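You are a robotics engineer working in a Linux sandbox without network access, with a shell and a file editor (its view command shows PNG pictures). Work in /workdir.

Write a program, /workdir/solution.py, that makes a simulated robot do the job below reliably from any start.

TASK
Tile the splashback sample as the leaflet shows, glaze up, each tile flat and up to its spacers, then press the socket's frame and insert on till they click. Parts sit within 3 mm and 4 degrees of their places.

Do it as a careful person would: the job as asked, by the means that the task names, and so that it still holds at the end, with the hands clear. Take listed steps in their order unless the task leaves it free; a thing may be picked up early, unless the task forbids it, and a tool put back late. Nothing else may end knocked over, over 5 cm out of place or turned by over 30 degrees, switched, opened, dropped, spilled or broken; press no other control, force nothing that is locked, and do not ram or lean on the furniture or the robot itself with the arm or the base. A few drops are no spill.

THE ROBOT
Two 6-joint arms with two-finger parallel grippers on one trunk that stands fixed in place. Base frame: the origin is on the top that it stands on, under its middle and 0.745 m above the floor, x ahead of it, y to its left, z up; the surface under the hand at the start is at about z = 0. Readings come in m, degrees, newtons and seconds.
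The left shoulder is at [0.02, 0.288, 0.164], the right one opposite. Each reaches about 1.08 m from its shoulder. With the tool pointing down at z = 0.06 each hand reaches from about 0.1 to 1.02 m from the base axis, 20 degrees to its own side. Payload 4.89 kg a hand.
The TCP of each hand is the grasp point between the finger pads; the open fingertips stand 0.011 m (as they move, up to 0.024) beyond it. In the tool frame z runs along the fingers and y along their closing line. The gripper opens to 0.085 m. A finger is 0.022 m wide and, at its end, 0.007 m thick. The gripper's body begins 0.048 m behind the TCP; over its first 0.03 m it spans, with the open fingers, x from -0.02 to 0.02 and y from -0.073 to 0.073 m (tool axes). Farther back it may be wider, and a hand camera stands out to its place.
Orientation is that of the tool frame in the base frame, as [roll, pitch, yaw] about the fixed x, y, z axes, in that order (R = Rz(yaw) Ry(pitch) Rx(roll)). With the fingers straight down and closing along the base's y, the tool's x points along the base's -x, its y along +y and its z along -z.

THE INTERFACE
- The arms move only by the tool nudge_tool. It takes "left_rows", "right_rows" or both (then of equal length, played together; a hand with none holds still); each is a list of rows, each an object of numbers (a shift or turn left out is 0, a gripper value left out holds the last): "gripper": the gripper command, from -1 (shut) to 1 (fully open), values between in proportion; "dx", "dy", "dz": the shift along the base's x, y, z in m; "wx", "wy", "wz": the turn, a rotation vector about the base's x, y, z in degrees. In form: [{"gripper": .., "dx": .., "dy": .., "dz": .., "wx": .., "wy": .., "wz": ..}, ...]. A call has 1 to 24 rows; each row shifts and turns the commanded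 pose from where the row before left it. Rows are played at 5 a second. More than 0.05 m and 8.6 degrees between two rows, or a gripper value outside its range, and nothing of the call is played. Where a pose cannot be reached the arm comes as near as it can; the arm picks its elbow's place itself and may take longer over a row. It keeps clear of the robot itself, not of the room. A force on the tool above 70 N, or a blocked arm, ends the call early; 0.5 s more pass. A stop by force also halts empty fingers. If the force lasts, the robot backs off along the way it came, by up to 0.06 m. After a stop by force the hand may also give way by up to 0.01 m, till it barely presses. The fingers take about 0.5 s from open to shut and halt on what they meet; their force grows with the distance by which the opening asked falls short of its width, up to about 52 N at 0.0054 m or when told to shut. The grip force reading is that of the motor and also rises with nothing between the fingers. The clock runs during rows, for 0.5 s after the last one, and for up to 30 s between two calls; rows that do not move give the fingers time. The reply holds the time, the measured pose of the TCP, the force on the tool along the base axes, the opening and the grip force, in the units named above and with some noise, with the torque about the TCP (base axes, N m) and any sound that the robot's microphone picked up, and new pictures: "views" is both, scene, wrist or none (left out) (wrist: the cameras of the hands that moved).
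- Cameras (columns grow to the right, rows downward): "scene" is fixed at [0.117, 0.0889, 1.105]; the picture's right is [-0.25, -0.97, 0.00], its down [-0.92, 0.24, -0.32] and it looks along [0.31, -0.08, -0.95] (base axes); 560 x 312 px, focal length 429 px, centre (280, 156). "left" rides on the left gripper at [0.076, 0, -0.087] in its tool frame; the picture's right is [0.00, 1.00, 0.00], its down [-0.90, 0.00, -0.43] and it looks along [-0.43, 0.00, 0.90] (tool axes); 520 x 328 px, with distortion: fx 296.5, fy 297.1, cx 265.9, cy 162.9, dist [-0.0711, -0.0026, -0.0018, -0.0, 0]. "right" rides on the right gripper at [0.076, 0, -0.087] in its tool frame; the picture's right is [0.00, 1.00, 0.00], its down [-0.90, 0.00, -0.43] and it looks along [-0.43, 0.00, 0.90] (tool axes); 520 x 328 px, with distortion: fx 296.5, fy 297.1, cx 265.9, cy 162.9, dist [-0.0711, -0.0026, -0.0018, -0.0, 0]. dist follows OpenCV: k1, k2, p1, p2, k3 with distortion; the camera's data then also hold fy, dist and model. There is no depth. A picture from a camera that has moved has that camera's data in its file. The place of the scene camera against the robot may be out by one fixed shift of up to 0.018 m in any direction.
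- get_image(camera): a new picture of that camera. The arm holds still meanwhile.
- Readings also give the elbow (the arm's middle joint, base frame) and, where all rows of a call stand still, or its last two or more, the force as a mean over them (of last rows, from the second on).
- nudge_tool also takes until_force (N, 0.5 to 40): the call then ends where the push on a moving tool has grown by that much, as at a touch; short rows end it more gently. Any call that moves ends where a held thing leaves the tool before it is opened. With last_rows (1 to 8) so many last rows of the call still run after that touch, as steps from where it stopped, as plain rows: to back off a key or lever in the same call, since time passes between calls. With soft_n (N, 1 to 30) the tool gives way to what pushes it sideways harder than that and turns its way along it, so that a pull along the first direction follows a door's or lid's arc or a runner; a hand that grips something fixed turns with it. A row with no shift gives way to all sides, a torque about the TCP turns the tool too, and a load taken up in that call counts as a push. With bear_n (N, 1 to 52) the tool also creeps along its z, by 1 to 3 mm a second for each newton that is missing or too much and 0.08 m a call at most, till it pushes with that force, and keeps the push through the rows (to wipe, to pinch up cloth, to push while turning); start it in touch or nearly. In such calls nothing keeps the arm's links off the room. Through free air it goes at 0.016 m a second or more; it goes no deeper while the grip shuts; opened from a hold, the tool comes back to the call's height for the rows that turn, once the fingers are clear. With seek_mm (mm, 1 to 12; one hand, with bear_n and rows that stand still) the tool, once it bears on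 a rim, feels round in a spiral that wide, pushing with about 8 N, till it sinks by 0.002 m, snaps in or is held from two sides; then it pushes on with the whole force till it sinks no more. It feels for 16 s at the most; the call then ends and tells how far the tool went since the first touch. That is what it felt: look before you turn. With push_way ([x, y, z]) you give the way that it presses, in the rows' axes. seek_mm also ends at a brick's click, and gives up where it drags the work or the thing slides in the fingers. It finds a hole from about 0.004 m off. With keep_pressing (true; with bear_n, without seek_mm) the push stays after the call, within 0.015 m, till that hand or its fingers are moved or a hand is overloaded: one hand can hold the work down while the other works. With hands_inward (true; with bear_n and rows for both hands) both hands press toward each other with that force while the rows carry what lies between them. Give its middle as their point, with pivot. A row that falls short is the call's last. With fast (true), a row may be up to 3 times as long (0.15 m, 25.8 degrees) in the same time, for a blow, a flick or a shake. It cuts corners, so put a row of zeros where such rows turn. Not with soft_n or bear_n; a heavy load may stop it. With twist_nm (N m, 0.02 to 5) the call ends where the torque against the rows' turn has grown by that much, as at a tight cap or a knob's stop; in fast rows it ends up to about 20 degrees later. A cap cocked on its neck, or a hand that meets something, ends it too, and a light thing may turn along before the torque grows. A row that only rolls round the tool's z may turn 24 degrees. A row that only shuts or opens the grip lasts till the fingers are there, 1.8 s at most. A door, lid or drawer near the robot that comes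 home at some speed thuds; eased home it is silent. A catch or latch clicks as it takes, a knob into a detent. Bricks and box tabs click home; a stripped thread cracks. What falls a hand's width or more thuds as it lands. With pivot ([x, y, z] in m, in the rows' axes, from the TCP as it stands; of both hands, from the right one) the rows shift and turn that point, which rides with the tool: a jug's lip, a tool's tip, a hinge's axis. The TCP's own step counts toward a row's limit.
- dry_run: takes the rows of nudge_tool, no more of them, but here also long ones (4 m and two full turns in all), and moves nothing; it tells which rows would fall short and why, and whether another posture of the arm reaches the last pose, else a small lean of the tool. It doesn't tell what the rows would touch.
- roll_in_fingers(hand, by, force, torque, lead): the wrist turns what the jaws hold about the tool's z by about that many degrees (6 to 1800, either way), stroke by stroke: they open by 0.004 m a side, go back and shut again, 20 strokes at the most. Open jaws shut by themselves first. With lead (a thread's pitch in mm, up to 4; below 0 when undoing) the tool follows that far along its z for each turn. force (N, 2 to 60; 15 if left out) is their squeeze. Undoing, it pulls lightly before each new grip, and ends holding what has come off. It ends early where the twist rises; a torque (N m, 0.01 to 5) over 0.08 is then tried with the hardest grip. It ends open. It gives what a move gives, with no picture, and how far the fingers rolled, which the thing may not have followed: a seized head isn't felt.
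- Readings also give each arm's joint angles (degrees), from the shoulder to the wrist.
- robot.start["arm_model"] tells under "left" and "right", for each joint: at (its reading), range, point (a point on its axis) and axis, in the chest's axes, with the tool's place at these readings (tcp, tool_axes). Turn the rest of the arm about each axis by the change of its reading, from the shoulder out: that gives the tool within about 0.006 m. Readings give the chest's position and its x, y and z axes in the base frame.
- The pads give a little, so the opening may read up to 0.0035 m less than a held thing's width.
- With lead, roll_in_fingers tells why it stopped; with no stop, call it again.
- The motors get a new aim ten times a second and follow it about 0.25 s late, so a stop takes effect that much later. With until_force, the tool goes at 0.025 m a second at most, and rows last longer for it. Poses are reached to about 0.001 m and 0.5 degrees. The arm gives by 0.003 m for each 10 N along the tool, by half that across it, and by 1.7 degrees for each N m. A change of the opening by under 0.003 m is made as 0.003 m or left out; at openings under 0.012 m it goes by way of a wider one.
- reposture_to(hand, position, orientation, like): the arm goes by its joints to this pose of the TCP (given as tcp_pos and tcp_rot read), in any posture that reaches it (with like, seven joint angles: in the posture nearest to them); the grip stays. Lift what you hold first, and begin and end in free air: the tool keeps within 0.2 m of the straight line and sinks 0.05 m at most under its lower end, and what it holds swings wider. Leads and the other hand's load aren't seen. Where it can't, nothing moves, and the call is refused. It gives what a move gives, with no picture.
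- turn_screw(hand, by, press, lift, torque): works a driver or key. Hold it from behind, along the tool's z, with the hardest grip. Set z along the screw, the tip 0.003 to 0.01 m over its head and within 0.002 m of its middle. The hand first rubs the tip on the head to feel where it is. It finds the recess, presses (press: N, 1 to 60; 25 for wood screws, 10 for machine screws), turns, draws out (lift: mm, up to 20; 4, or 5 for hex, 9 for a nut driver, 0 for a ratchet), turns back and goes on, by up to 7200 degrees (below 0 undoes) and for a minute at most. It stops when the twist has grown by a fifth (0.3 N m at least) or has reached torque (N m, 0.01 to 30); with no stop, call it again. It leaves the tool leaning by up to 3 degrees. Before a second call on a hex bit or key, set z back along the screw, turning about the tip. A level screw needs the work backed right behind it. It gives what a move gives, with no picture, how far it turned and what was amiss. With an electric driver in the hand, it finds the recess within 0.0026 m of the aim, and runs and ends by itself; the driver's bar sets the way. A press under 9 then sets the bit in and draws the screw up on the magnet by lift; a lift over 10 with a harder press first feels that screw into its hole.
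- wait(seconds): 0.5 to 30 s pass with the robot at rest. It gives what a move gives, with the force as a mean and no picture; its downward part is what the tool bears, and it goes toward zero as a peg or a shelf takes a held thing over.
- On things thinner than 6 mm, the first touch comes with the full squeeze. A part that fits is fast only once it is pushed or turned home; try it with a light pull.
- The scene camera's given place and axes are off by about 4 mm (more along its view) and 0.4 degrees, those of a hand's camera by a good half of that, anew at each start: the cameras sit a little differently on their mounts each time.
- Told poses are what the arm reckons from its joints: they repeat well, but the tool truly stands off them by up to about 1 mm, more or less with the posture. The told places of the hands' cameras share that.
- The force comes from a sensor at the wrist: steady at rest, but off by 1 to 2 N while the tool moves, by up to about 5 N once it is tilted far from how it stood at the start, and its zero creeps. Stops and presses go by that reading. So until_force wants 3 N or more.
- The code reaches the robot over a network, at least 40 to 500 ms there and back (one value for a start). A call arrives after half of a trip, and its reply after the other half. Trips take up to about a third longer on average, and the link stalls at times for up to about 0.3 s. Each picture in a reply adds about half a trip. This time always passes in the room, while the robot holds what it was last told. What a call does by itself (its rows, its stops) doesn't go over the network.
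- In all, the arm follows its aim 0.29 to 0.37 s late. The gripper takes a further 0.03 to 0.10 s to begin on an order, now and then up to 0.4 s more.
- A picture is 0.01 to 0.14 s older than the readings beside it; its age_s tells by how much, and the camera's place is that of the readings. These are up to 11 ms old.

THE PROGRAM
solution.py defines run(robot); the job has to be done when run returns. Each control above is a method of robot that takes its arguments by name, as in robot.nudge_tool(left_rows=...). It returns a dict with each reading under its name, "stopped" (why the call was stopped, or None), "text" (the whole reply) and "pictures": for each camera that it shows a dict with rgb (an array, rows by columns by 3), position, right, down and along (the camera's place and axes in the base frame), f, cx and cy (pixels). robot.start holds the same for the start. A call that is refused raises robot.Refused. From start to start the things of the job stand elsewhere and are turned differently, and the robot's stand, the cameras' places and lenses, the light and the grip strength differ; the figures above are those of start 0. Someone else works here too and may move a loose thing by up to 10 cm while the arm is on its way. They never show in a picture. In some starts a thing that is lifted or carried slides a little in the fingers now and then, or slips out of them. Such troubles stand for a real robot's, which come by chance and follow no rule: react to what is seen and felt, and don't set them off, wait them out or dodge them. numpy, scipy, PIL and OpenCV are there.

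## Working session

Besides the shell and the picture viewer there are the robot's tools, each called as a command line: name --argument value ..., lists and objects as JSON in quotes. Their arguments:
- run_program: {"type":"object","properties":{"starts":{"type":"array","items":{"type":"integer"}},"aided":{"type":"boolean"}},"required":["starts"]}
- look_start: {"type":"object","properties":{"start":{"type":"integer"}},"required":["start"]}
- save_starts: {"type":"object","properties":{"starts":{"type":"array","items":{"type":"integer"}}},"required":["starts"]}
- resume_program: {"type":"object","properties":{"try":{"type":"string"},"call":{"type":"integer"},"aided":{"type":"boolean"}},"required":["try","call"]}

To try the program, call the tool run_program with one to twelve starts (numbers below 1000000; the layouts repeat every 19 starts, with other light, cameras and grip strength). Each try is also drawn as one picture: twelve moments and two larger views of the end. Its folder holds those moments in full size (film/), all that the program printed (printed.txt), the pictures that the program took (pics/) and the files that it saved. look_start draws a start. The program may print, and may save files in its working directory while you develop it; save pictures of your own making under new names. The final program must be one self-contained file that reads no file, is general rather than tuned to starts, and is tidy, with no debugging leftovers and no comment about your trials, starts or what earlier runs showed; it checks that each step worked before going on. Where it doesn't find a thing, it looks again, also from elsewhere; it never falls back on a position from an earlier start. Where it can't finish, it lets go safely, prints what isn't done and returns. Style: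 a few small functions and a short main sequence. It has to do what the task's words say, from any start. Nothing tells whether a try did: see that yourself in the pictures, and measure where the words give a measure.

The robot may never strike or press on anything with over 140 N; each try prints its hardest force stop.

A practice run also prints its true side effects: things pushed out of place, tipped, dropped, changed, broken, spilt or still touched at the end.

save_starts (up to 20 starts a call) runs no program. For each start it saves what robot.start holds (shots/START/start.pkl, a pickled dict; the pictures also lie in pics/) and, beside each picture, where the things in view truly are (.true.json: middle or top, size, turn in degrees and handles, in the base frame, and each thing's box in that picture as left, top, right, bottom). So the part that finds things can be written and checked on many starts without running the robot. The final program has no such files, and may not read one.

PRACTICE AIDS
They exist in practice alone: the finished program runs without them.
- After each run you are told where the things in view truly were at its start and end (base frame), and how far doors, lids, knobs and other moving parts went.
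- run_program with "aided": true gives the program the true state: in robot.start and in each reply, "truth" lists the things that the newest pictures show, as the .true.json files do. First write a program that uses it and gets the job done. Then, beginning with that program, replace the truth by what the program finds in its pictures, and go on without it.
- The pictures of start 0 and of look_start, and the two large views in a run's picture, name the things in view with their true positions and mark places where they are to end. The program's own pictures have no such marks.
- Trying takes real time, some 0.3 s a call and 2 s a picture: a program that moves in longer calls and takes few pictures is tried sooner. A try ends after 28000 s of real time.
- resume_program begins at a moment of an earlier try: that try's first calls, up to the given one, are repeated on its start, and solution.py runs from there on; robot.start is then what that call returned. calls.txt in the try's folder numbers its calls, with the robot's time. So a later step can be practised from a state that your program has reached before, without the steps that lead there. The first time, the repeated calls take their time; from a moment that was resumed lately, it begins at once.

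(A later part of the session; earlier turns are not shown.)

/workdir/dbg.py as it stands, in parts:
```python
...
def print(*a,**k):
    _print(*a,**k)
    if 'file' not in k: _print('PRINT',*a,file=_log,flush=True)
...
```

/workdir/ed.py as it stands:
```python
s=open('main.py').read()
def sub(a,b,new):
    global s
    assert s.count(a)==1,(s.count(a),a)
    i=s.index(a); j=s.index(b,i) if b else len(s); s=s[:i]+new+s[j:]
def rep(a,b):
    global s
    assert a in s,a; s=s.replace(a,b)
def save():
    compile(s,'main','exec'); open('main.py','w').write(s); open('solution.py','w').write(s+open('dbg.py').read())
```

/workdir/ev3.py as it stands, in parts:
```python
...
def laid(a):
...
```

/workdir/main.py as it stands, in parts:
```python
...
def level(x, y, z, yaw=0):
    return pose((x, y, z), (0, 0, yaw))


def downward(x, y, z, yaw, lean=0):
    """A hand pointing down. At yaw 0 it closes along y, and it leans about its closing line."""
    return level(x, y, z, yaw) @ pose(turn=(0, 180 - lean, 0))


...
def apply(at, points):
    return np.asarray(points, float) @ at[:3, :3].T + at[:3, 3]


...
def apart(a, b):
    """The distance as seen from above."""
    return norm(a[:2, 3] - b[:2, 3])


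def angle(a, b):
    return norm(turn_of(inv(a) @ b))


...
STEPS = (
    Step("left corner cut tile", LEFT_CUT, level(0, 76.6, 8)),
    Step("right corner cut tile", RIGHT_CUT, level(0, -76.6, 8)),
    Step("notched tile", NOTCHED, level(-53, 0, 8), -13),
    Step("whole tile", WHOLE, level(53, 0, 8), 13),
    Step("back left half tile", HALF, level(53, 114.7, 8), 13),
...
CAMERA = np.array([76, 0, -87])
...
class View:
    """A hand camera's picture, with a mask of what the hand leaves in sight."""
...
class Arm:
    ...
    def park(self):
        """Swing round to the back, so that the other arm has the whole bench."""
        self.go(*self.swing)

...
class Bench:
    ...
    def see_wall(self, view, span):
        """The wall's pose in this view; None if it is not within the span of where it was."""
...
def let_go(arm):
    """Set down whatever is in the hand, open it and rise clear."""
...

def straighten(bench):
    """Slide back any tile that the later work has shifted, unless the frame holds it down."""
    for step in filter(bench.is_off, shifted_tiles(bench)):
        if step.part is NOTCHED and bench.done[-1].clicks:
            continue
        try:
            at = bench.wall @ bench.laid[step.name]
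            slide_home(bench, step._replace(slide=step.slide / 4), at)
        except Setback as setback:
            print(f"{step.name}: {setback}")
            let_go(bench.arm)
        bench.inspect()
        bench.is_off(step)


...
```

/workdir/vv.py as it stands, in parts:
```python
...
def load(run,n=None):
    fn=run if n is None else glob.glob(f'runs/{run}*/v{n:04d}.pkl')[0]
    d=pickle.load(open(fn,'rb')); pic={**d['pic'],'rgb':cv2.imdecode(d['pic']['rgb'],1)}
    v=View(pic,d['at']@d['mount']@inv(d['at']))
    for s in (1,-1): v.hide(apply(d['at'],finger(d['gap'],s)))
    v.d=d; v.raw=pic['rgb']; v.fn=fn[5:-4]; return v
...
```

```bash
cd /workdir; cat > endchk.py <<'EOF'
import sys, numpy as np
NOM=np.array([(0,76.5),(0,-76.5),(-53,0),(53,0),(53,115),(53,-115),(-53,115),(-53,-115),(-24.5,0)])
for line in sys.stdin:
    v=list(map(float,line.split()))
    if not v: continue
    n,w,yaw,P=int(v[0]),np.array(v[1:3]),v[3],np.array(v[4:]).reshape(-1,2)
    best=None
    for d in np.arange(-.5,.51,.1):
        a=np.radians(yaw+90+d); R=np.array([[np.cos(a),-np.sin(a)],[np.sin(a),np.cos(a)]])
        e=np.linalg.norm(((P-w)@R)[:,None]-NOM,axis=2).min(1)
        if best is None or e.sum()<best.sum(): best=e
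    print(n,len(P),'worst %.1f'%best.max(),best.round(1))
EOF
python3 endchk.py <<'EOF'
200 412 43 -91 414 119 410 -33 465 42 359 43 362 158 467 156 462 -72 357 -70 388 44 388 44
201 378 10 -90 378 87 378 -67 431 10 325 10 326 125 430 123 431 -105 326 -105 354 10 354 10
202 378 60 -90 378 137 378 -17 431 59 326 60 325 174 431 174 431 -55 326 -55 354 60 354 60
203 428 110 -90 428 186 428 33 481 109 376 111 376 224 481 -5 376 -4 404 110 404 110
204 413 49 -92 415 126 411 -27 465 48 360 49 363 166 468 162 462 -66 358 -63 389 50 389 50
205 406 42 -91 407 119 406 -34 458 42 353 43 355 158 457 -73 352 -72 382 43 382 43
206 424 107 -90 425 184 424 31 476 107 371 108 372 222 477 222 476 -8 371 -8 400 107 400 107
207 428 110 -90 429 187 428 33 481 110 375 112 376 225 481 -6 376 -4 404 110 404 110
208 420 54 -91 421 131 419 -22 472 53 367 55 369 170 474 167 470 -62 365 -60 395 55 395 55
209 428 60 -90 429 137 428 -17 481 61 375 59 376 176 480 176 481 -54 376 -55 404 60 404 60
210 428 60 -90 428 137 429 -17 481 60 376 60 376 175 481 175 481 -55 376 -54 404 60 404 60
211 395 -34 -87 391 42 398 -112 448 -31 343 -37 338 77 442 83 453 -146 347 -152 371 -35 371 -35
EOF
ls runs/023_start203/film runs/023_start203/pics | tail -25
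```

```text
200 10 worst 1.2 [0.6 0.6 0.1 1.1 1.2 1.  1.2 1.  0.7 0.7]
201 10 worst 2.2 [0.5 0.5 0.  0.  1.  2.2 0.  1.  0.5 0.5]
202 10 worst 1.0 [0.5 0.5 1.  1.  1.  1.  0.  1.  0.5 0.5]
203 9 worst 1.4 [0.5 0.5 1.  1.4 1.4 0.  1.4 0.5 0.5]
204 10 worst 1.9 [0.5 0.5 1.1 1.4 0.7 1.1 1.7 1.9 0.6 0.6]
205 9 worst 1.2 [0.5 1.2 1.2 0.3 0.5 0.8 0.6 0.8 0.8]
206 10 worst 1.0 [0.9 0.6 1.  0.8 0.6 0.4 0.6 0.4 0.5 0.5]
207 9 worst 1.8 [0.9 0.6 0.2 1.8 0.6 0.9 1.6 0.5 0.5]
208 10 worst 1.5 [0.6 0.6 1.  0.1 0.1 1.5 1.  0.1 0.8 0.8]
209 10 worst 2.0 [1.5 0.6 0.7 0.7 2.  0.8 0.9 0.5 0.5 0.5]
210 10 worst 1.4 [0.5 1.1 0.  1.  1.  0.  0.  1.4 0.5 0.5]
211 10 worst 1.9 [0.6 1.7 0.5 1.1 1.9 0.6 0.5 0.8 0.5 0.5]
421_left.png
423_left.json
423_left.png
427_left.json
427_left.png
431_left.json
431_left.png
443_left.json
443_left.png
458_left.json
458_left.png
460_left.json
460_left.png
464_left.json
464_left.png
468_left.json
468_left.png
472_left.json
472_left.png
480_left.json
480_left.png
501_left.json
501_left.png
503_left.json
503_left.png
```

View /workdir/runs/023_start203/film.png

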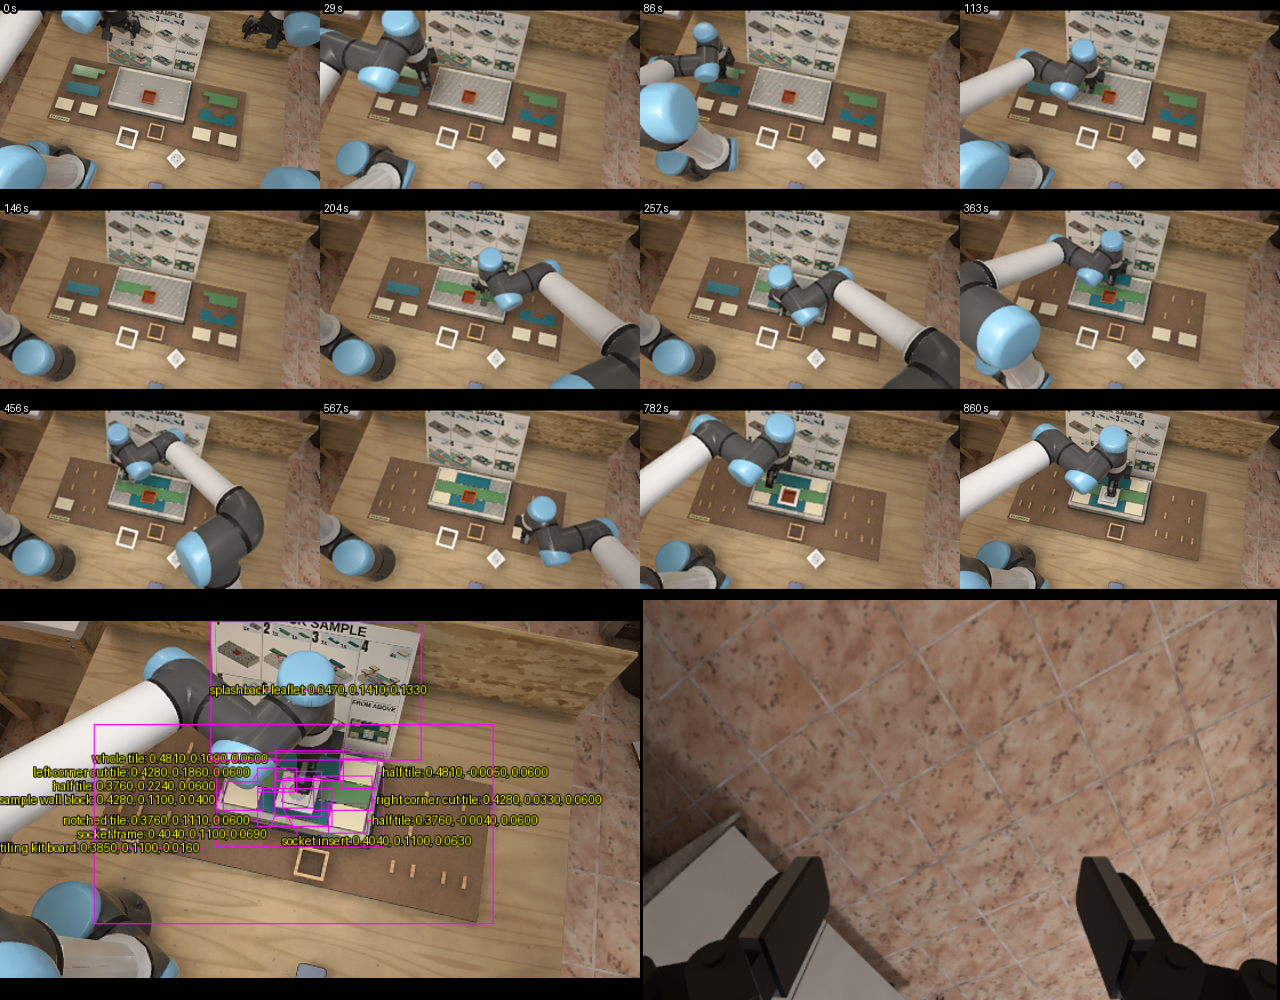

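```bash
cd /workdir; python3 - <<'EOF'
import glob, cv2, numpy as np
ims=[]
for s in (203,205,207):
    f=sorted(glob.glob(f'runs/023_start{s}/pics/*.png'))[-2]; print(f)
    ims.append(cv2.imread(f))
cv2.imwrite('v/a.png',np.hstack(ims))
EOF
```

```text
runs/023_start203/pics/501_left.png
runs/023_start205/pics/544_left.png
runs/023_start207/pics/581_left.png
```

View /workdir/v/a.png

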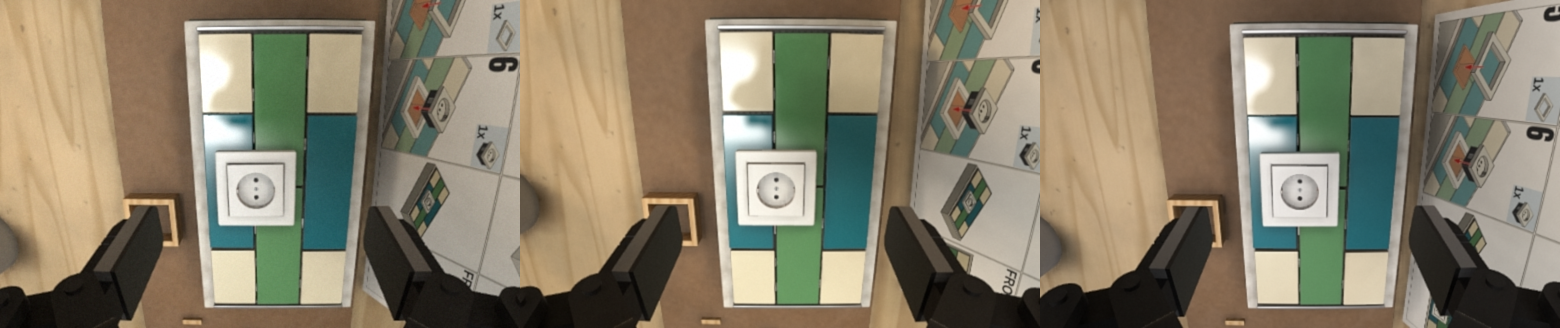

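```bash
cd /workdir; cp main.py main_023.py; python3 - <<'EOF'
from ed import *
rep('''            straighten(bench)
    except (Setback, robot.Refused) as trouble:
        print(f"Stopped: {trouble}")
    let_go(bench.arm)
''','''            straighten(bench)
        bench.arm.park()
    except (Setback, robot.Refused) as trouble:
        print(f"Stopped: {trouble}")
        let_go(bench.arm)
''')
save()
EOF
cp main.py solution.py; tail -18 solution.py
```

```text
        bench.inspect()
        bench.is_off(step)


def run(robot):
    bench = Bench(robot)
    try:
        bench.prepare()
        for step in STEPS:
            install(bench, step)
            bench.done.append(step)
            straighten(bench)
        bench.arm.park()
    except (Setback, robot.Refused) as trouble:
        print(f"Stopped: {trouble}")
        let_go(bench.arm)
    amiss = [step.name for step in (*shifted_tiles(bench), *bench.to_do)]
    print("Not done: " + ", ".join(amiss) if amiss else "The sample is tiled and the socket is on.")
```

run_program --starts '[212,213,214,215,216,217,218,3001,4102,5203,6304,7405]' --aided false

```text
start 212: the program ran to its end; ended at 871 s after 471 calls; force stops 0; side effects: none; picture: runs/024_start212/film.png
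truly, at the start (base frame, m): sample wall block middle [0.406, 0.025, 0.04], turned -90.0 degrees; left corner cut tile middle [0.45, 0.33, 0.02], turned -90.0 degrees; right corner cut tile middle [0.455, -0.28, 0.02], turned -90.0 degrees; whole tile middle [0.365, 0.329, 0.02], turned -90.0 degrees; notched tile middle [0.37, -0.281, 0.02], turned -90.0 degrees; half tile middle [0.28, 0.384, 0.02], turned -90.0 degrees; half tile middle [0.281, 0.274, 0.02], turned -90.0 degrees; half tile middle [0.285, -0.226, 0.02], turned -90.0 degrees; half tile middle [0.286, -0.336, 0.02], turned -90.0 degrees; socket frame middle [0.238, 0.06, 0.014], turned 167.0 degrees; socket insert middle [0.222, -0.139, 0.024], turned -109.0 degrees; splashback leaflet middle [0.646, 0.108, 0.133], turned -87.0 degrees; tiling kit board middle [0.363, 0.024, 0.016], turned -90.0 degrees
truly, at the end (base frame, m): sample wall block middle [0.406, 0.025, 0.04], turned -90.0 degrees; left corner cut tile middle [0.405, 0.102, 0.06], turned -90.0 degrees; right corner cut tile middle [0.406, -0.052, 0.06], turned -89.0 degrees; whole tile middle [0.458, 0.025, 0.06], turned -89.0 degrees; notched tile middle [0.354, 0.023, 0.06], turned -90.0 degrees; half tile middle [0.353, 0.138, 0.06], turned -90.0 degrees; half tile middle [0.457, 0.14, 0.06], turned -90.0 degrees; half tile middle [0.459, -0.091, 0.06], turned -90.0 degrees; half tile middle [0.355, -0.091, 0.06], turned -90.0 degrees; socket frame middle [0.382, 0.025, 0.069], turned 91.0 degrees; socket insert middle [0.382, 0.025, 0.063], turned -90.0 degrees
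The sample is tiled and the socket is on.

start 213: the program ran to its end; ended at 850 s after 517 calls; force stops 0; side effects: none; picture: runs/024_start213/film.png
truly, at the start (base frame, m): sample wall block middle [0.428, 0.06, 0.04], turned -90.0 degrees; left corner cut tile middle [0.475, 0.365, 0.02], turned -90.0 degrees; right corner cut tile middle [0.475, -0.245, 0.02], turned -90.0 degrees; whole tile middle [0.39, 0.365, 0.02], turned -90.0 degrees; notched tile middle [0.39, -0.245, 0.02], turned -90.0 degrees; half tile middle [0.305, 0.42, 0.02], turned -90.0 degrees; half tile middle [0.305, 0.31, 0.02], turned -90.0 degrees; half tile middle [0.305, -0.19, 0.02], turned -90.0 degrees; half tile middle [0.305, -0.3, 0.02], turned -90.0 degrees; socket frame middle [0.168, 0.293, 0.005], turned -64.0 degrees; socket insert middle [0.25, -0.084, 0.024], turned -140.0 degrees; splashback leaflet middle [0.643, 0.06, 0.133], turned -90.0 degrees; tiling kit board middle [0.385, 0.06, 0.016], turned -90.0 degrees
truly, at the end (base frame, m): sample wall block middle [0.428, 0.06, 0.04], turned -90.0 degrees; left corner cut tile middle [0.428, 0.136, 0.06], turned -91.0 degrees; right corner cut tile middle [0.428, -0.017, 0.06], turned -89.0 degrees; whole tile middle [0.481, 0.06, 0.06], turned -90.0 degrees; notched tile middle [0.376, 0.06, 0.06], turned -90.0 degrees; half tile middle [0.376, 0.175, 0.06], turned -90.0 degrees; half tile middle [0.481, 0.174, 0.06], turned -90.0 degrees; half tile middle [0.481, -0.054, 0.06], turned -90.0 degrees; half tile middle [0.376, -0.054, 0.06], turned -90.0 degrees; socket frame middle [0.404, 0.06, 0.069], turned -90.0 degrees; socket insert middle [0.404, 0.06, 0.063], turned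 -89.0 degrees
whole tile: stopped in row 4 (left hand): the held thing left the tool; the commanded pose is now the measured one
socket insert: stopped in row 4 (right hand): the held thing left the tool; the commanded pose is now the measured one
The sample is tiled and the socket is on.

start 214: the program ran to its end; ended at 872 s after 457 calls; force stops 0; side effects: none; picture: runs/024_start214/film.png
truly, at the start (base frame, m): sample wall block middle [0.378, 0.06, 0.04], turned -90.0 degrees; left corner cut tile middle [0.425, 0.365, 0.02], turned -90.0 degrees; right corner cut tile middle [0.425, -0.245, 0.02], turned -90.0 degrees; whole tile middle [0.34, 0.365, 0.02], turned -90.0 degrees; notched tile middle [0.34, -0.245, 0.02], turned -90.0 degrees; half tile middle [0.255, 0.42, 0.02], turned -90.0 degrees; half tile middle [0.255, 0.31, 0.02], turned -90.0 degrees; half tile middle [0.255, -0.19, 0.02], turned -90.0 degrees; half tile middle [0.255, -0.3, 0.02], turned -90.0 degrees; socket frame middle [0.156, 0.069, 0.011], turned 42.0 degrees; socket insert middle [0.142, -0.134, 0.015], turned 53.0 degrees; splashback leaflet middle [0.604, -0.003, 0.133], turned -93.0 degrees; tiling kit board middle [0.335, 0.06, 0.016], turned -90.0 degrees
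truly, at the end (base frame, m): sample wall block middle [0.378, 0.06, 0.04], turned -90.0 degrees; left corner cut tile middle [0.378, 0.137, 0.06], turned -90.0 degrees; right corner cut tile middle [0.378, -0.016, 0.06], turned -90.0 degrees; whole tile middle [0.431, 0.06, 0.06], turned -90.0 degrees; notched tile middle [0.326, 0.061, 0.06], turned -90.0 degrees; half tile middle [0.326, 0.174, 0.06], turned -90.0 degrees; half tile middle [0.431, 0.175, 0.06], turned -90.0 degrees; half tile middle [0.431, -0.055, 0.06], turned -90.0 degrees; half tile middle [0.326, -0.054, 0.06], turned -90.0 degrees; socket frame middle [0.354, 0.06, 0.069], turned 0.0 degrees; socket insert middle [0.354, 0.06, 0.063], turned 90.0 degrees
front left half tile: stopped in row 8 (right hand): the held thing left the tool; the commanded pose is now the measured one
The sample is tiled and the socket is on.

start 215: the program ran to its end; ended at 934 s after 458 calls; force stops 0; side effects: none; picture: runs/024_start215/film.png
truly, at the start (base frame, m): sample wall block middle [0.403, -0.048, 0.04], turned -91.0 degrees; left corner cut tile middle [0.455, 0.256, 0.02], turned -91.0 degrees; right corner cut tile middle [0.445, -0.353, 0.02], turned -91.0 degrees; whole tile middle [0.37, 0.258, 0.02], turned -91.0 degrees; notched tile middle [0.36, -0.352, 0.02], turned -91.0 degrees; half tile middle [0.286, 0.314, 0.02], turned -91.0 degrees; half tile middle [0.284, 0.204, 0.02], turned -91.0 degrees; half tile middle [0.276, -0.296, 0.02], turned -91.0 degrees; half tile middle [0.274, -0.406, 0.02], turned -91.0 degrees; socket frame middle [0.19, 0.279, 0.012], turned 158.0 degrees; socket insert middle [0.18, -0.263, 0.02], turned -61.0 degrees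; splashback leaflet middle [0.64, -0.038, 0.133], turned -90.0 degrees; tiling kit board middle [0.36, -0.047, 0.016], turned -91.0 degrees
truly, at the end (base frame, m): sample wall block middle [0.403, -0.048, 0.04], turned -91.0 degrees; left corner cut tile middle [0.404, 0.028, 0.06], turned -91.0 degrees; right corner cut tile middle [0.401, -0.124, 0.06], turned -91.0 degrees; whole tile middle [0.455, -0.049, 0.06], turned -91.0 degrees; notched tile middle [0.35, -0.046, 0.06], turned -91.0 degrees; half tile middle [0.453, -0.165, 0.06], turned -91.0 degrees; half tile middle [0.348, -0.161, 0.06], turned -91.0 degrees; socket frame middle [0.378, -0.047, 0.069], turned 89.0 degrees; socket insert middle [0.378, -0.047, 0.063], turned -91.0 degrees
The sample is tiled and the socket is on.

start 216: the program ran to its end; ended at 980 s after 478 calls; force stops 0; side effects: none; picture: runs/024_start216/film.png
truly, at the start (base frame, m): sample wall block middle [0.428, 0.06, 0.04], turned -90.0 degrees; left corner cut tile middle [0.475, 0.365, 0.02], turned -90.0 degrees; right corner cut tile middle [0.475, -0.245, 0.02], turned -90.0 degrees; whole tile middle [0.39, 0.365, 0.02], turned -90.0 degrees; notched tile middle [0.39, -0.245, 0.02], turned -90.0 degrees; half tile middle [0.305, 0.42, 0.02], turned -90.0 degrees; half tile middle [0.305, 0.31, 0.02], turned -90.0 degrees; half tile middle [0.305, -0.19, 0.02], turned -90.0 degrees; half tile middle [0.305, -0.3, 0.02], turned -90.0 degrees; socket frame middle [0.219, 0.134, 0.012], turned 12.0 degrees; socket insert middle [0.182, -0.048, 0.015], turned -46.0 degrees; splashback leaflet middle [0.648, 0.066, 0.133], turned -89.0 degrees; tiling kit board middle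 [0.385, 0.06, 0.016], turned -90.0 degrees
truly, at the end (base frame, m): sample wall block middle [0.428, 0.06, 0.04], turned -90.0 degrees; left corner cut tile middle [0.428, 0.137, 0.06], turned -90.0 degrees; right corner cut tile middle [0.428, -0.016, 0.06], turned -90.0 degrees; whole tile middle [0.481, 0.06, 0.06], turned -90.0 degrees; notched tile middle [0.375, 0.06, 0.06], turned -90.0 degrees; half tile middle [0.376, 0.176, 0.06], turned -90.0 degrees; half tile middle [0.481, 0.176, 0.06], turned -90.0 degrees; half tile middle [0.481, -0.055, 0.06], turned -90.0 degrees; half tile middle [0.376, -0.054, 0.06], turned -90.0 degrees; socket frame middle [0.404, 0.06, 0.069], turned 90.0 degrees; socket insert middle [0.404, 0.06, 0.063], turned -90.0 degrees
socket insert: it is no longer where it was seen
The sample is tiled and the socket is on.

start 217: the program ran to its end; ended at 800 s after 460 calls; force stops 0; side effects: none; picture: runs/024_start217/film.png
truly, at the start (base frame, m): sample wall block middle [0.378, 0.01, 0.04], turned -90.0 degrees; left corner cut tile middle [0.425, 0.315, 0.02], turned -90.0 degrees; right corner cut tile middle [0.425, -0.295, 0.02], turned -90.0 degrees; whole tile middle [0.34, 0.315, 0.02], turned -90.0 degrees; notched tile middle [0.34, -0.295, 0.02], turned -90.0 degrees; half tile middle [0.255, 0.26, 0.02], turned -90.0 degrees; half tile middle [0.255, -0.24, 0.02], turned -90.0 degrees; half tile middle [0.255, -0.35, 0.02], turned -90.0 degrees; socket frame middle [0.1, 0.176, 0.005], turned 79.0 degrees; socket insert middle [0.154, -0.077, 0.019], turned 97.0 degrees; splashback leaflet middle [0.6, -0.02, 0.133], turned -90.0 degrees; tiling kit board middle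 [0.335, 0.01, 0.016], turned -90.0 degrees
truly, at the end (base frame, m): sample wall block middle [0.378, 0.01, 0.04], turned -90.0 degrees; left corner cut tile middle [0.378, 0.086, 0.06], turned -90.0 degrees; right corner cut tile middle [0.378, -0.066, 0.06], turned -90.0 degrees; whole tile middle [0.431, 0.01, 0.06], turned -90.0 degrees; notched tile middle [0.325, 0.011, 0.06], turned -90.0 degrees; half tile middle [0.326, 0.124, 0.06], turned -90.0 degrees; half tile middle [0.431, 0.125, 0.06], turned -90.0 degrees; half tile middle [0.431, -0.104, 0.06], turned -90.0 degrees; half tile middle [0.326, -0.105, 0.06], turned -90.0 degrees; socket frame middle [0.354, 0.01, 0.069], turned -180.0 degrees; socket insert middle [0.354, 0.01, 0.063], turned 90.0 degrees
The sample is tiled and the socket is on.

start 218: the program ran to its end; ended at 947 s after 577 calls; force stops 0; side effects: none; picture: runs/024_start218/film.png
truly, at the start (base frame, m): sample wall block middle [0.428, 0.06, 0.04], turned -90.0 degrees; left corner cut tile middle [0.475, 0.365, 0.02], turned -90.0 degrees; right corner cut tile middle [0.475, -0.245, 0.02], turned -90.0 degrees; whole tile middle [0.39, 0.365, 0.02], turned -90.0 degrees; notched tile middle [0.39, -0.245, 0.02], turned -90.0 degrees; half tile middle [0.305, 0.31, 0.02], turned -90.0 degrees; half tile middle [0.305, -0.19, 0.02], turned -90.0 degrees; half tile middle [0.305, -0.3, 0.02], turned -90.0 degrees; socket frame middle [0.208, 0.068, 0.011], turned 119.0 degrees; socket insert middle [0.27, -0.098, 0.024], turned 78.0 degrees; splashback leaflet middle [0.659, 0.036, 0.133], turned -89.0 degrees; tiling kit board middle [0.385, 0.06, 0.016], turned -90.0 degrees
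truly, at the end (base frame, m): sample wall block middle [0.428, 0.06, 0.04], turned -90.0 degrees; left corner cut tile middle [0.428, 0.136, 0.06], turned -90.0 degrees; right corner cut tile middle [0.429, -0.017, 0.06], turned -90.0 degrees; whole tile middle [0.481, 0.06, 0.06], turned -90.0 degrees; notched tile middle [0.375, 0.061, 0.06], turned -90.0 degrees; half tile middle [0.376, 0.174, 0.06], turned -90.0 degrees; half tile middle [0.481, 0.175, 0.06], turned -90.0 degrees; half tile middle [0.481, -0.056, 0.06], turned -91.0 degrees; half tile middle [0.376, -0.055, 0.06], turned -90.0 degrees; socket frame middle [0.404, 0.06, 0.069], turned 90.0 degrees; socket insert middle [0.404, 0.06, 0.063], turned 90.0 degrees
back left half tile: it does not go down into its place
front left half tile: stopped in row 4 (right hand): the held thing left the tool; the commanded pose is now the measured one
back right half tile: stopped in row 1 (right hand): the held thing left the tool; the commanded pose is now the measured one
front right half tile: it is no longer where it was seen
The sample is tiled and the socket is on.

start 3001: the program ran to its end; ended at 892 s after 461 calls; force stops 0; side effects: none; picture: runs/024_start3001/film.png
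truly, at the start (base frame, m): sample wall block middle [0.419, 0.054, 0.04], turned -91.0 degrees; left corner cut tile middle [0.471, 0.358, 0.02], turned -91.0 degrees; right corner cut tile middle [0.462, -0.252, 0.02], turned -91.0 degrees; whole tile middle [0.386, 0.36, 0.02], turned -91.0 degrees; notched tile middle [0.377, -0.25, 0.02], turned -91.0 degrees; half tile middle [0.302, 0.416, 0.02], turned -91.0 degrees; half tile middle [0.3, 0.306, 0.02], turned -91.0 degrees; half tile middle [0.292, -0.194, 0.02], turned -91.0 degrees; half tile middle [0.291, -0.304, 0.02], turned -91.0 degrees; socket frame middle [0.221, 0.172, 0.014], turned 60.0 degrees; socket insert middle [0.194, -0.038, 0.015], turned 179.0 degrees; splashback leaflet middle [0.65, 0.048, 0.133], turned -91.0 degrees; tiling kit board middle [0.376, 0.055, 0.016], turned -91.0 degrees
truly, at the end (base frame, m): sample wall block middle [0.42, 0.054, 0.04], turned -91.0 degrees; left corner cut tile middle [0.421, 0.129, 0.06], turned -91.0 degrees; right corner cut tile middle [0.419, -0.022, 0.06], turned -91.0 degrees; whole tile middle [0.472, 0.053, 0.06], turned -91.0 degrees; notched tile middle [0.367, 0.055, 0.06], turned -91.0 degrees; half tile middle [0.369, 0.169, 0.06], turned -91.0 degrees; half tile middle [0.474, 0.168, 0.06], turned -91.0 degrees; half tile middle [0.47, -0.062, 0.06], turned -91.0 degrees; half tile middle [0.366, -0.06, 0.06], turned -91.0 degrees; socket frame middle [0.395, 0.054, 0.069], turned -1.0 degrees; socket insert middle [0.395, 0.054, 0.063], turned -91.0 degrees
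The sample is tiled and the socket is on.

start 4102: the program ran to its end; ended at 909 s after 481 calls; force stops 0; side effects: none; picture: runs/024_start4102/film.png
truly, at the start (base frame, m): sample wall block middle [0.428, 0.11, 0.04], turned -90.0 degrees; left corner cut tile middle [0.475, 0.415, 0.02], turned -90.0 degrees; right corner cut tile middle [0.475, -0.195, 0.02], turned -90.0 degrees; whole tile middle [0.39, 0.415, 0.02], turned -90.0 degrees; notched tile middle [0.39, -0.195, 0.02], turned -90.0 degrees; half tile middle [0.305, 0.47, 0.02], turned -90.0 degrees; half tile middle [0.305, 0.36, 0.02], turned -90.0 degrees; half tile middle [0.305, -0.14, 0.02], turned -90.0 degrees; half tile middle [0.305, -0.25, 0.02], turned -90.0 degrees; socket frame middle [0.117, 0.005, 0.005], turned -100.0 degrees; socket insert middle [0.25, 0.182, 0.024], turned -29.0 degrees; splashback leaflet middle [0.653, 0.085, 0.133], turned -90.0 degrees; tiling kit board middle [0.385, 0.11, 0.016], turned -90.0 degrees
truly, at the end (base frame, m): sample wall block middle [0.428, 0.11, 0.04], turned -90.0 degrees; left corner cut tile middle [0.428, 0.187, 0.06], turned -90.0 degrees; right corner cut tile middle [0.428, 0.034, 0.06], turned -89.0 degrees; whole tile middle [0.481, 0.109, 0.06], turned -90.0 degrees; notched tile middle [0.375, 0.11, 0.06], turned -90.0 degrees; half tile middle [0.376, 0.223, 0.06], turned -90.0 degrees; half tile middle [0.481, 0.224, 0.06], turned -90.0 degrees; half tile middle [0.481, -0.004, 0.06], turned -90.0 degrees; half tile middle [0.376, -0.005, 0.06], turned -90.0 degrees; socket frame middle [0.404, 0.11, 0.069], turned -180.0 degrees; socket insert middle [0.404, 0.11, 0.063],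 turned -90.0 degrees
socket frame: it is no longer where it was seen
The sample is tiled and the socket is on.

start 5203: the program ran to its end; ended at 966 s after 544 calls; force stops 0; side effects: none; picture: runs/024_start5203/film.png
truly, at the start (base frame, m): sample wall block middle [0.424, 0.107, 0.04], turned -90.0 degrees; left corner cut tile middle [0.472, 0.412, 0.02], turned -90.0 degrees; right corner cut tile middle [0.469, -0.198, 0.02], turned -90.0 degrees; whole tile middle [0.387, 0.412, 0.02], turned -90.0 degrees; notched tile middle [0.384, -0.198, 0.02], turned -90.0 degrees; half tile middle [0.302, 0.468, 0.02], turned -90.0 degrees; half tile middle [0.302, 0.358, 0.02], turned -90.0 degrees; half tile middle [0.3, -0.142, 0.02], turned -90.0 degrees; half tile middle [0.299, -0.252, 0.02], turned -90.0 degrees; socket frame middle [0.23, 0.227, 0.014], turned 0.0 degrees; socket insert middle [0.204, -0.03, 0.02], turned -165.0 degrees; splashback leaflet middle [0.643, 0.11, 0.133], turned -90.0 degrees; tiling kit board middle [0.381, 0.107, 0.016], turned -90.0 degrees
truly, at the end (base frame, m): sample wall block middle [0.424, 0.107, 0.04], turned -90.0 degrees; left corner cut tile middle [0.424, 0.183, 0.06], turned -90.0 degrees; right corner cut tile middle [0.424, 0.031, 0.06], turned -90.0 degrees; whole tile middle [0.476, 0.107, 0.06], turned -90.0 degrees; notched tile middle [0.369, 0.108, 0.06], turned -90.0 degrees; half tile middle [0.372, 0.222, 0.06], turned -90.0 degrees; half tile middle [0.477, 0.222, 0.06], turned -90.0 degrees; half tile middle [0.476, -0.007, 0.06], turned -90.0 degrees; half tile middle [0.371, -0.006, 0.06], turned -90.0 degrees; socket frame middle [0.4, 0.107, 0.069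], turned 90.0 degrees; socket insert middle [0.4, 0.107, 0.063], turned 89.0 degrees
whole tile: it slipped out of the fingers
front right half tile: stopped in row 5 (right hand): the held thing left the tool; the commanded pose is now the measured one
socket insert: stopped in row 4 (right hand): the held thing left the tool; the commanded pose is now the measured one
The sample is tiled and the socket is on.

start 6304: the program ran to its end; ended at 837 s after 468 calls; force stops 0; side effects: none; picture: runs/024_start6304/film.png
truly, at the start (base frame, m): sample wall block middle [0.406, 0.043, 0.04], turned -91.0 degrees; left corner cut tile middle [0.456, 0.347, 0.02], turned -91.0 degrees; right corner cut tile middle [0.449, -0.263, 0.02], turned -91.0 degrees; whole tile middle [0.371, 0.348, 0.02], turned -91.0 degrees; notched tile middle [0.364, -0.262, 0.02], turned -91.0 degrees; half tile middle [0.286, 0.404, 0.02], turned -91.0 degrees; half tile middle [0.285, 0.294, 0.02], turned -91.0 degrees; half tile middle [0.28, -0.206, 0.02], turned -91.0 degrees; half tile middle [0.279, -0.316, 0.02], turned -91.0 degrees; socket frame middle [0.227, 0.183, 0.014], turned -58.0 degrees; socket insert middle [0.184, -0.028, 0.019], turned -174.0 degrees; splashback leaflet middle [0.648, 0.073, 0.133], turned -89.0 degrees; tiling kit board middle [0.363, 0.043, 0.016], turned -91.0 degrees
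truly, at the end (base frame, m): sample wall block middle [0.406, 0.043, 0.04], turned -91.0 degrees; left corner cut tile middle [0.407, 0.119, 0.06], turned -91.0 degrees; right corner cut tile middle [0.405, -0.034, 0.06], turned -90.0 degrees; whole tile middle [0.458, 0.043, 0.06], turned -91.0 degrees; notched tile middle [0.354, 0.042, 0.06], turned -91.0 degrees; half tile middle [0.355, 0.157, 0.06], turned -91.0 degrees; half tile middle [0.46, 0.156, 0.06], turned -90.0 degrees; half tile middle [0.457, -0.074, 0.06], turned -91.0 degrees; half tile middle [0.352, -0.07, 0.06], turned -91.0 degrees; socket frame middle [0.382, 0.043, 0.069], turned -1.0 degrees; socket insert middle [0.382, 0.043, 0.063], turned -91.0 degrees
The sample is tiled and the socket is on.

start 7405: the program ran to its end; ended at 810 s after 456 calls; force stops 0; side effects: none; picture: runs/024_start7405/film.png
truly, at the start (base frame, m): sample wall block middle [0.413, 0.049, 0.04], turned -92.0 degrees; left corner cut tile middle [0.468, 0.353, 0.02], turned -92.0 degrees; right corner cut tile middle [0.452, -0.257, 0.02], turned -92.0 degrees; whole tile middle [0.383, 0.355, 0.02], turned -92.0 degrees; notched tile middle [0.367, -0.255, 0.02], turned -92.0 degrees; half tile middle [0.299, 0.412, 0.02], turned -92.0 degrees; half tile middle [0.296, 0.302, 0.02], turned -92.0 degrees; half tile middle [0.283, -0.197, 0.02], turned -92.0 degrees; half tile middle [0.28, -0.307, 0.02], turned -92.0 degrees; socket frame middle [0.175, 0.247, 0.01], turned 126.0 degrees; socket insert middle [0.248, -0.072, 0.024], turned -169.0 degrees; splashback leaflet middle [0.649, 0.058, 0.133], turned -91.0 degrees; tiling kit board middle [0.37, 0.05, 0.016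], turned -92.0 degrees
truly, at the end (base frame, m): sample wall block middle [0.413, 0.049, 0.04], turned -92.0 degrees; left corner cut tile middle [0.415, 0.126, 0.06], turned -92.0 degrees; right corner cut tile middle [0.41, -0.027, 0.06], turned -92.0 degrees; whole tile middle [0.465, 0.047, 0.06], turned -91.0 degrees; notched tile middle [0.36, 0.052, 0.06], turned -91.0 degrees; half tile middle [0.364, 0.166, 0.06], turned -91.0 degrees; half tile middle [0.468, 0.163, 0.06], turned -92.0 degrees; half tile middle [0.462, -0.067, 0.06], turned -91.0 degrees; half tile middle [0.357, -0.064, 0.06], turned -92.0 degrees; socket frame middle [0.388, 0.05, 0.069], turned 178.0 degrees; socket insert middle [0.388, 0.05, 0.063], turned -91.0 degrees
The sample is tiled and the socket is on.
```

```bash
cd /workdir; python3 endchk.py <<'EOF'
212 406 25 -90 405 102 406 -52 458 25 354 23 353 138 457 140 459 -91 355 -91 382 25 382 25
213 428 60 -90 428 136 428 -17 481 60 376 60 376 175 481 174 481 -54 376 -54 404 60 404 60
214 378 60 -90 378 137 378 -16 431 60 326 61 326 174 431 175 431 -55 326 -54 354 60 354 60
215 403 -48 -91 404 28 401 -124 455 -49 350 -46 453 -165 348 -161 378 -47 378 -47
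216 428 60 -90 428 137 428 -16 481 60 375 60 376 176 481 176 481 -55 376 -54 404 60 404 60
217 378 10 -90 378 86 378 -66 431 10 325 11 326 124 431 125 431 -104 326 -105 354 10 354 10
218 428 60 -90 428 136 429 -17 481 60 375 61 376 174 481 175 481 -56 376 -55 404 60 404 60
3001 420 54 -91 421 129 419 -22 472 53 367 55 369 169 474 168 470 -62 366 -60 395 54 395 54
4102 428 110 -90 428 187 428 34 481 109 375 110 376 223 481 224 481 -4 376 -5 404 110 404 110
5203 424 107 -90 424 183 424 31 476 107 369 108 372 222 477 222 476 -7 371 -6 400 107 400 107
6304 406 43 -91 407 119 405 -34 458 43 354 42 355 157 460 156 457 -74 352 -70 382 43 382 43
7405 413 49 -92 415 126 410 -27 465 47 360 52 364 166 468 163 462 -67 357 -64 388 50 388 50
EOF
python3 - <<'EOF'
import glob, cv2, numpy as np
film=cv2.imread('runs/024_start215/film.png')[620:980,:640]
f=sorted(glob.glob('runs/024_start215/pics/*.png'))[-2]
b=cv2.imread(f); b=cv2.resize(b,None,fx=360/328,fy=360/328)[:360]
cv2.imwrite('v/a.png',np.hstack([film,b]))
EOF
```

```text
212 10 worst 1.8 [0.6 0.8 1.1 1.8 1.8 1.1 1.8 1.1 0.5 0.5]
213 10 worst 1.4 [0.5 0.5 0.  1.  1.  1.  1.  1.4 0.5 0.5]
214 10 worst 1.4 [0.5 0.5 0.  1.4 1.4 0.  0.  1.4 0.5 0.5]
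215 8 worst 1.1 [1.1 0.5 1.1 0.6 0.7 1.1 0.6 0.6]
216 10 worst 1.4 [0.5 0.5 0.  0.  1.4 1.  0.  1.4 0.5 0.5]
217 10 worst 1.4 [0.5 0.5 0.  1.  1.4 0.  1.  1.  0.5 0.5]
218 10 worst 1.4 [0.5 1.1 0.  1.  1.4 0.  1.  1.  0.5 0.5]
3001 10 worst 1.5 [1.5 0.5 1.  0.3 0.8 0.6 1.4 0.6 0.6 0.6]
4102 10 worst 2.2 [0.5 0.5 1.  0.  2.2 1.  1.  1.  0.5 0.5]
5203 10 worst 2.2 [0.5 0.5 1.  2.2 0.8 0.2 1.4 1.9 0.5 0.5]
6304 10 worst 1.9 [0.5 0.5 1.2 1.9 1.7 1.4 1.5 1.4 0.6 0.6]
7405 10 worst 1.7 [0.7 0.8 1.  1.3 0.5 1.7 0.7 0.6 0.6 0.6]
```

View /workdir/v/a.png

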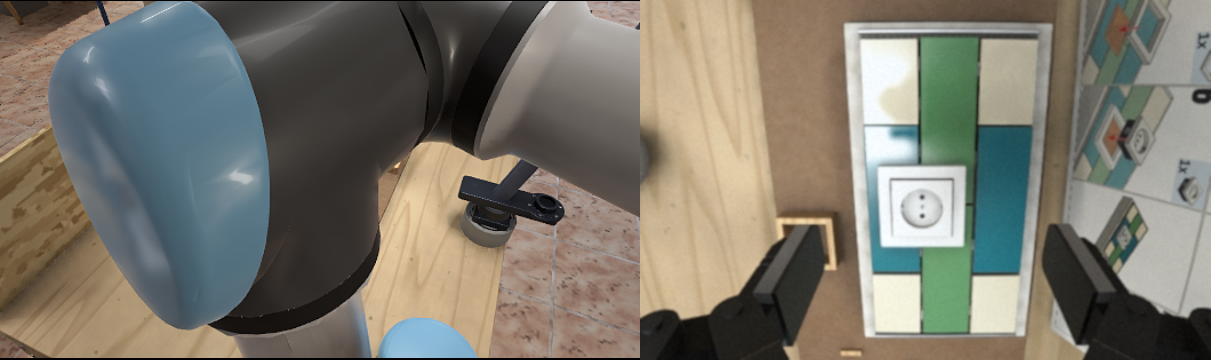

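View /workdir/runs/024_start215/film.png

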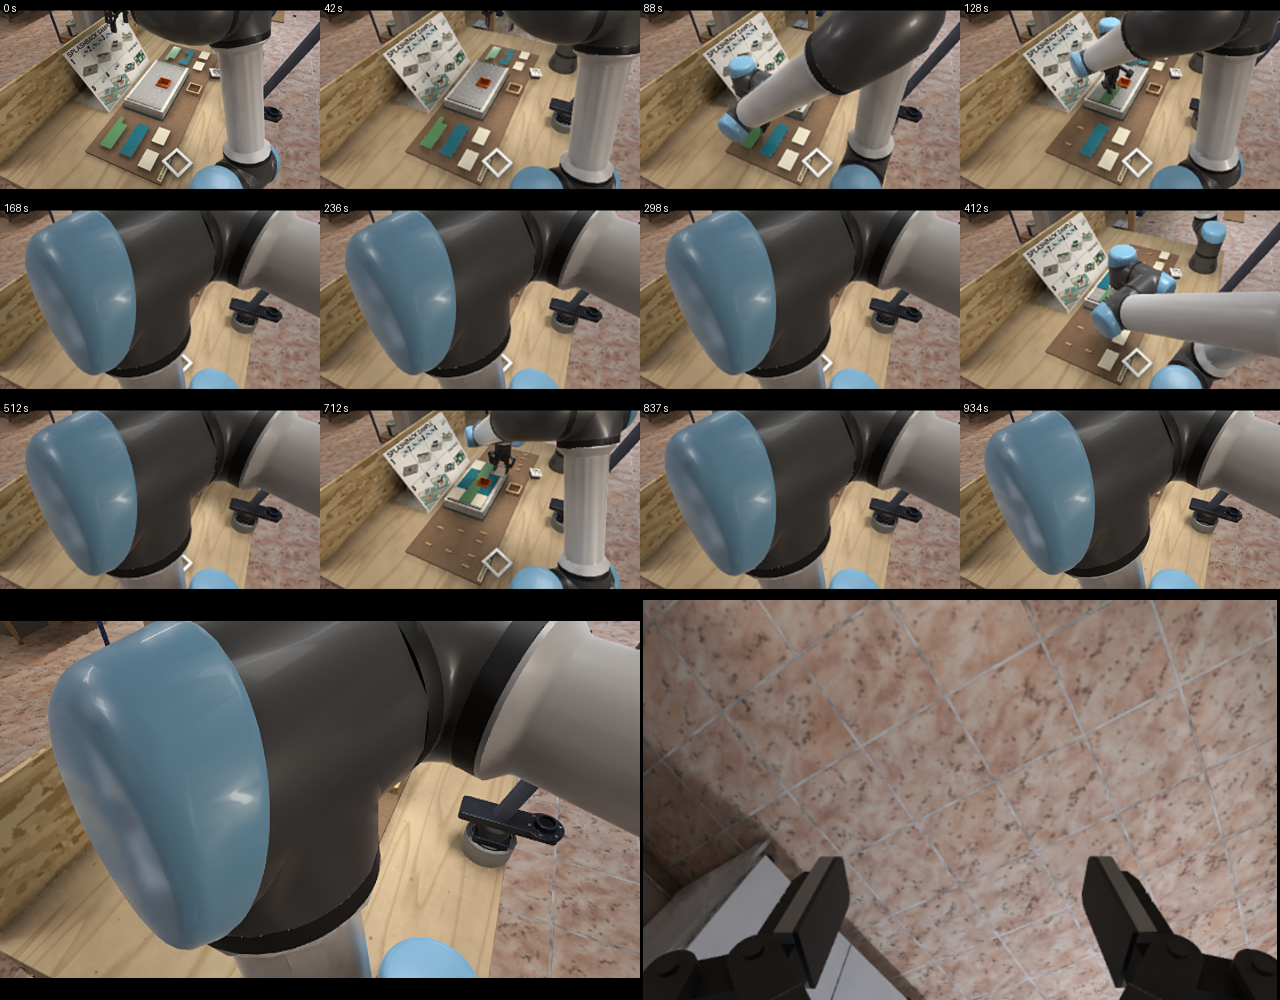

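```bash
cd /workdir; ls runs/024_start215/film; tail -4 runs/024_start215/calls.txt | cut -c1-250; python3 - <<'EOF'
import sys; sys.path.insert(0,'/workdir')
from main import *
for side in (1,-1):
    T=level(60,420*side,0)@level(0,0,0,160*side)@downward(400,-134*side,330,-40*side)
    print(T[:3,3].round(), apply(T,CAMERA).round(), (T[:3,:3]@[-0.43,0,0.9]).round(2))
EOF
```

```text
00_0s.png
01_42s.png
02_88s.png
03_128s.png
04_168s.png
05_236s.png
06_298s.png
07_412s.png
08_512s.png
09_712s.png
10_837s.png
11_934s.png
455 923.1 s nudge_tool
456 923.4 s get_image
457 929.4 s nudge_tool
458 934.2 s nudge_tool
[-270.  683.  330.] [-232.  617.  417.] [-0.21  0.37 -0.9 ]
[-270. -683.  330.] [-232. -617.  417.] [-0.21 -0.37 -0.9 ]
```

```bash
cd /workdir; cat > lastpic.py <<'EOF'
import sys, glob, json
from main import *
def measure(run,x,y,yaw):
    f=sorted(glob.glob(f'runs/{run}/pics/*.png'))[-2]
    pic={**json.load(open(f[:-3]+'json')),'rgb':cv2.imread(f)[...,::-1]}
    view=View(pic); b=Bench.__new__(Bench); b.wall=level(x,y,56,yaw+90); b.done=list(STEPS); b.laid={}
    w=b.see_wall(view,span=7)
    for s in STEPS: b.measure(view,w,s)
    print(run,[(s.name,round(apart(b.laid[s.name],s.place),1).item(),round(angle(b.laid[s.name],s.place),1).item()) if s.name in b.laid else (s.name,'unseen') for s in STEPS[4:6]])
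measure(sys.argv[1],*map(float,sys.argv[2:]))
EOF
python3 lastpic.py 024_start215 403 -48 -91; python3 lastpic.py 023_start203 428 110 -90; python3 lastpic.py 023_start205 406 42 -91; python3 lastpic.py 023_start207 428 110 -90; cmp main.py solution.py
```

```text
024_start215 [('back left half tile', 1.2, 0.3), ('front left half tile', 1.5, 0.2)]
023_start203 [('back left half tile', 0.5, 0.3), ('front left half tile', 0.8, 0.2)]
023_start205 [('back left half tile', 0.4, 0.4), ('front left half tile', 1.2, 0.2)]
023_start207 [('back left half tile', 0.6, 0.2), ('front left half tile', 0.8, 0.3)]
```

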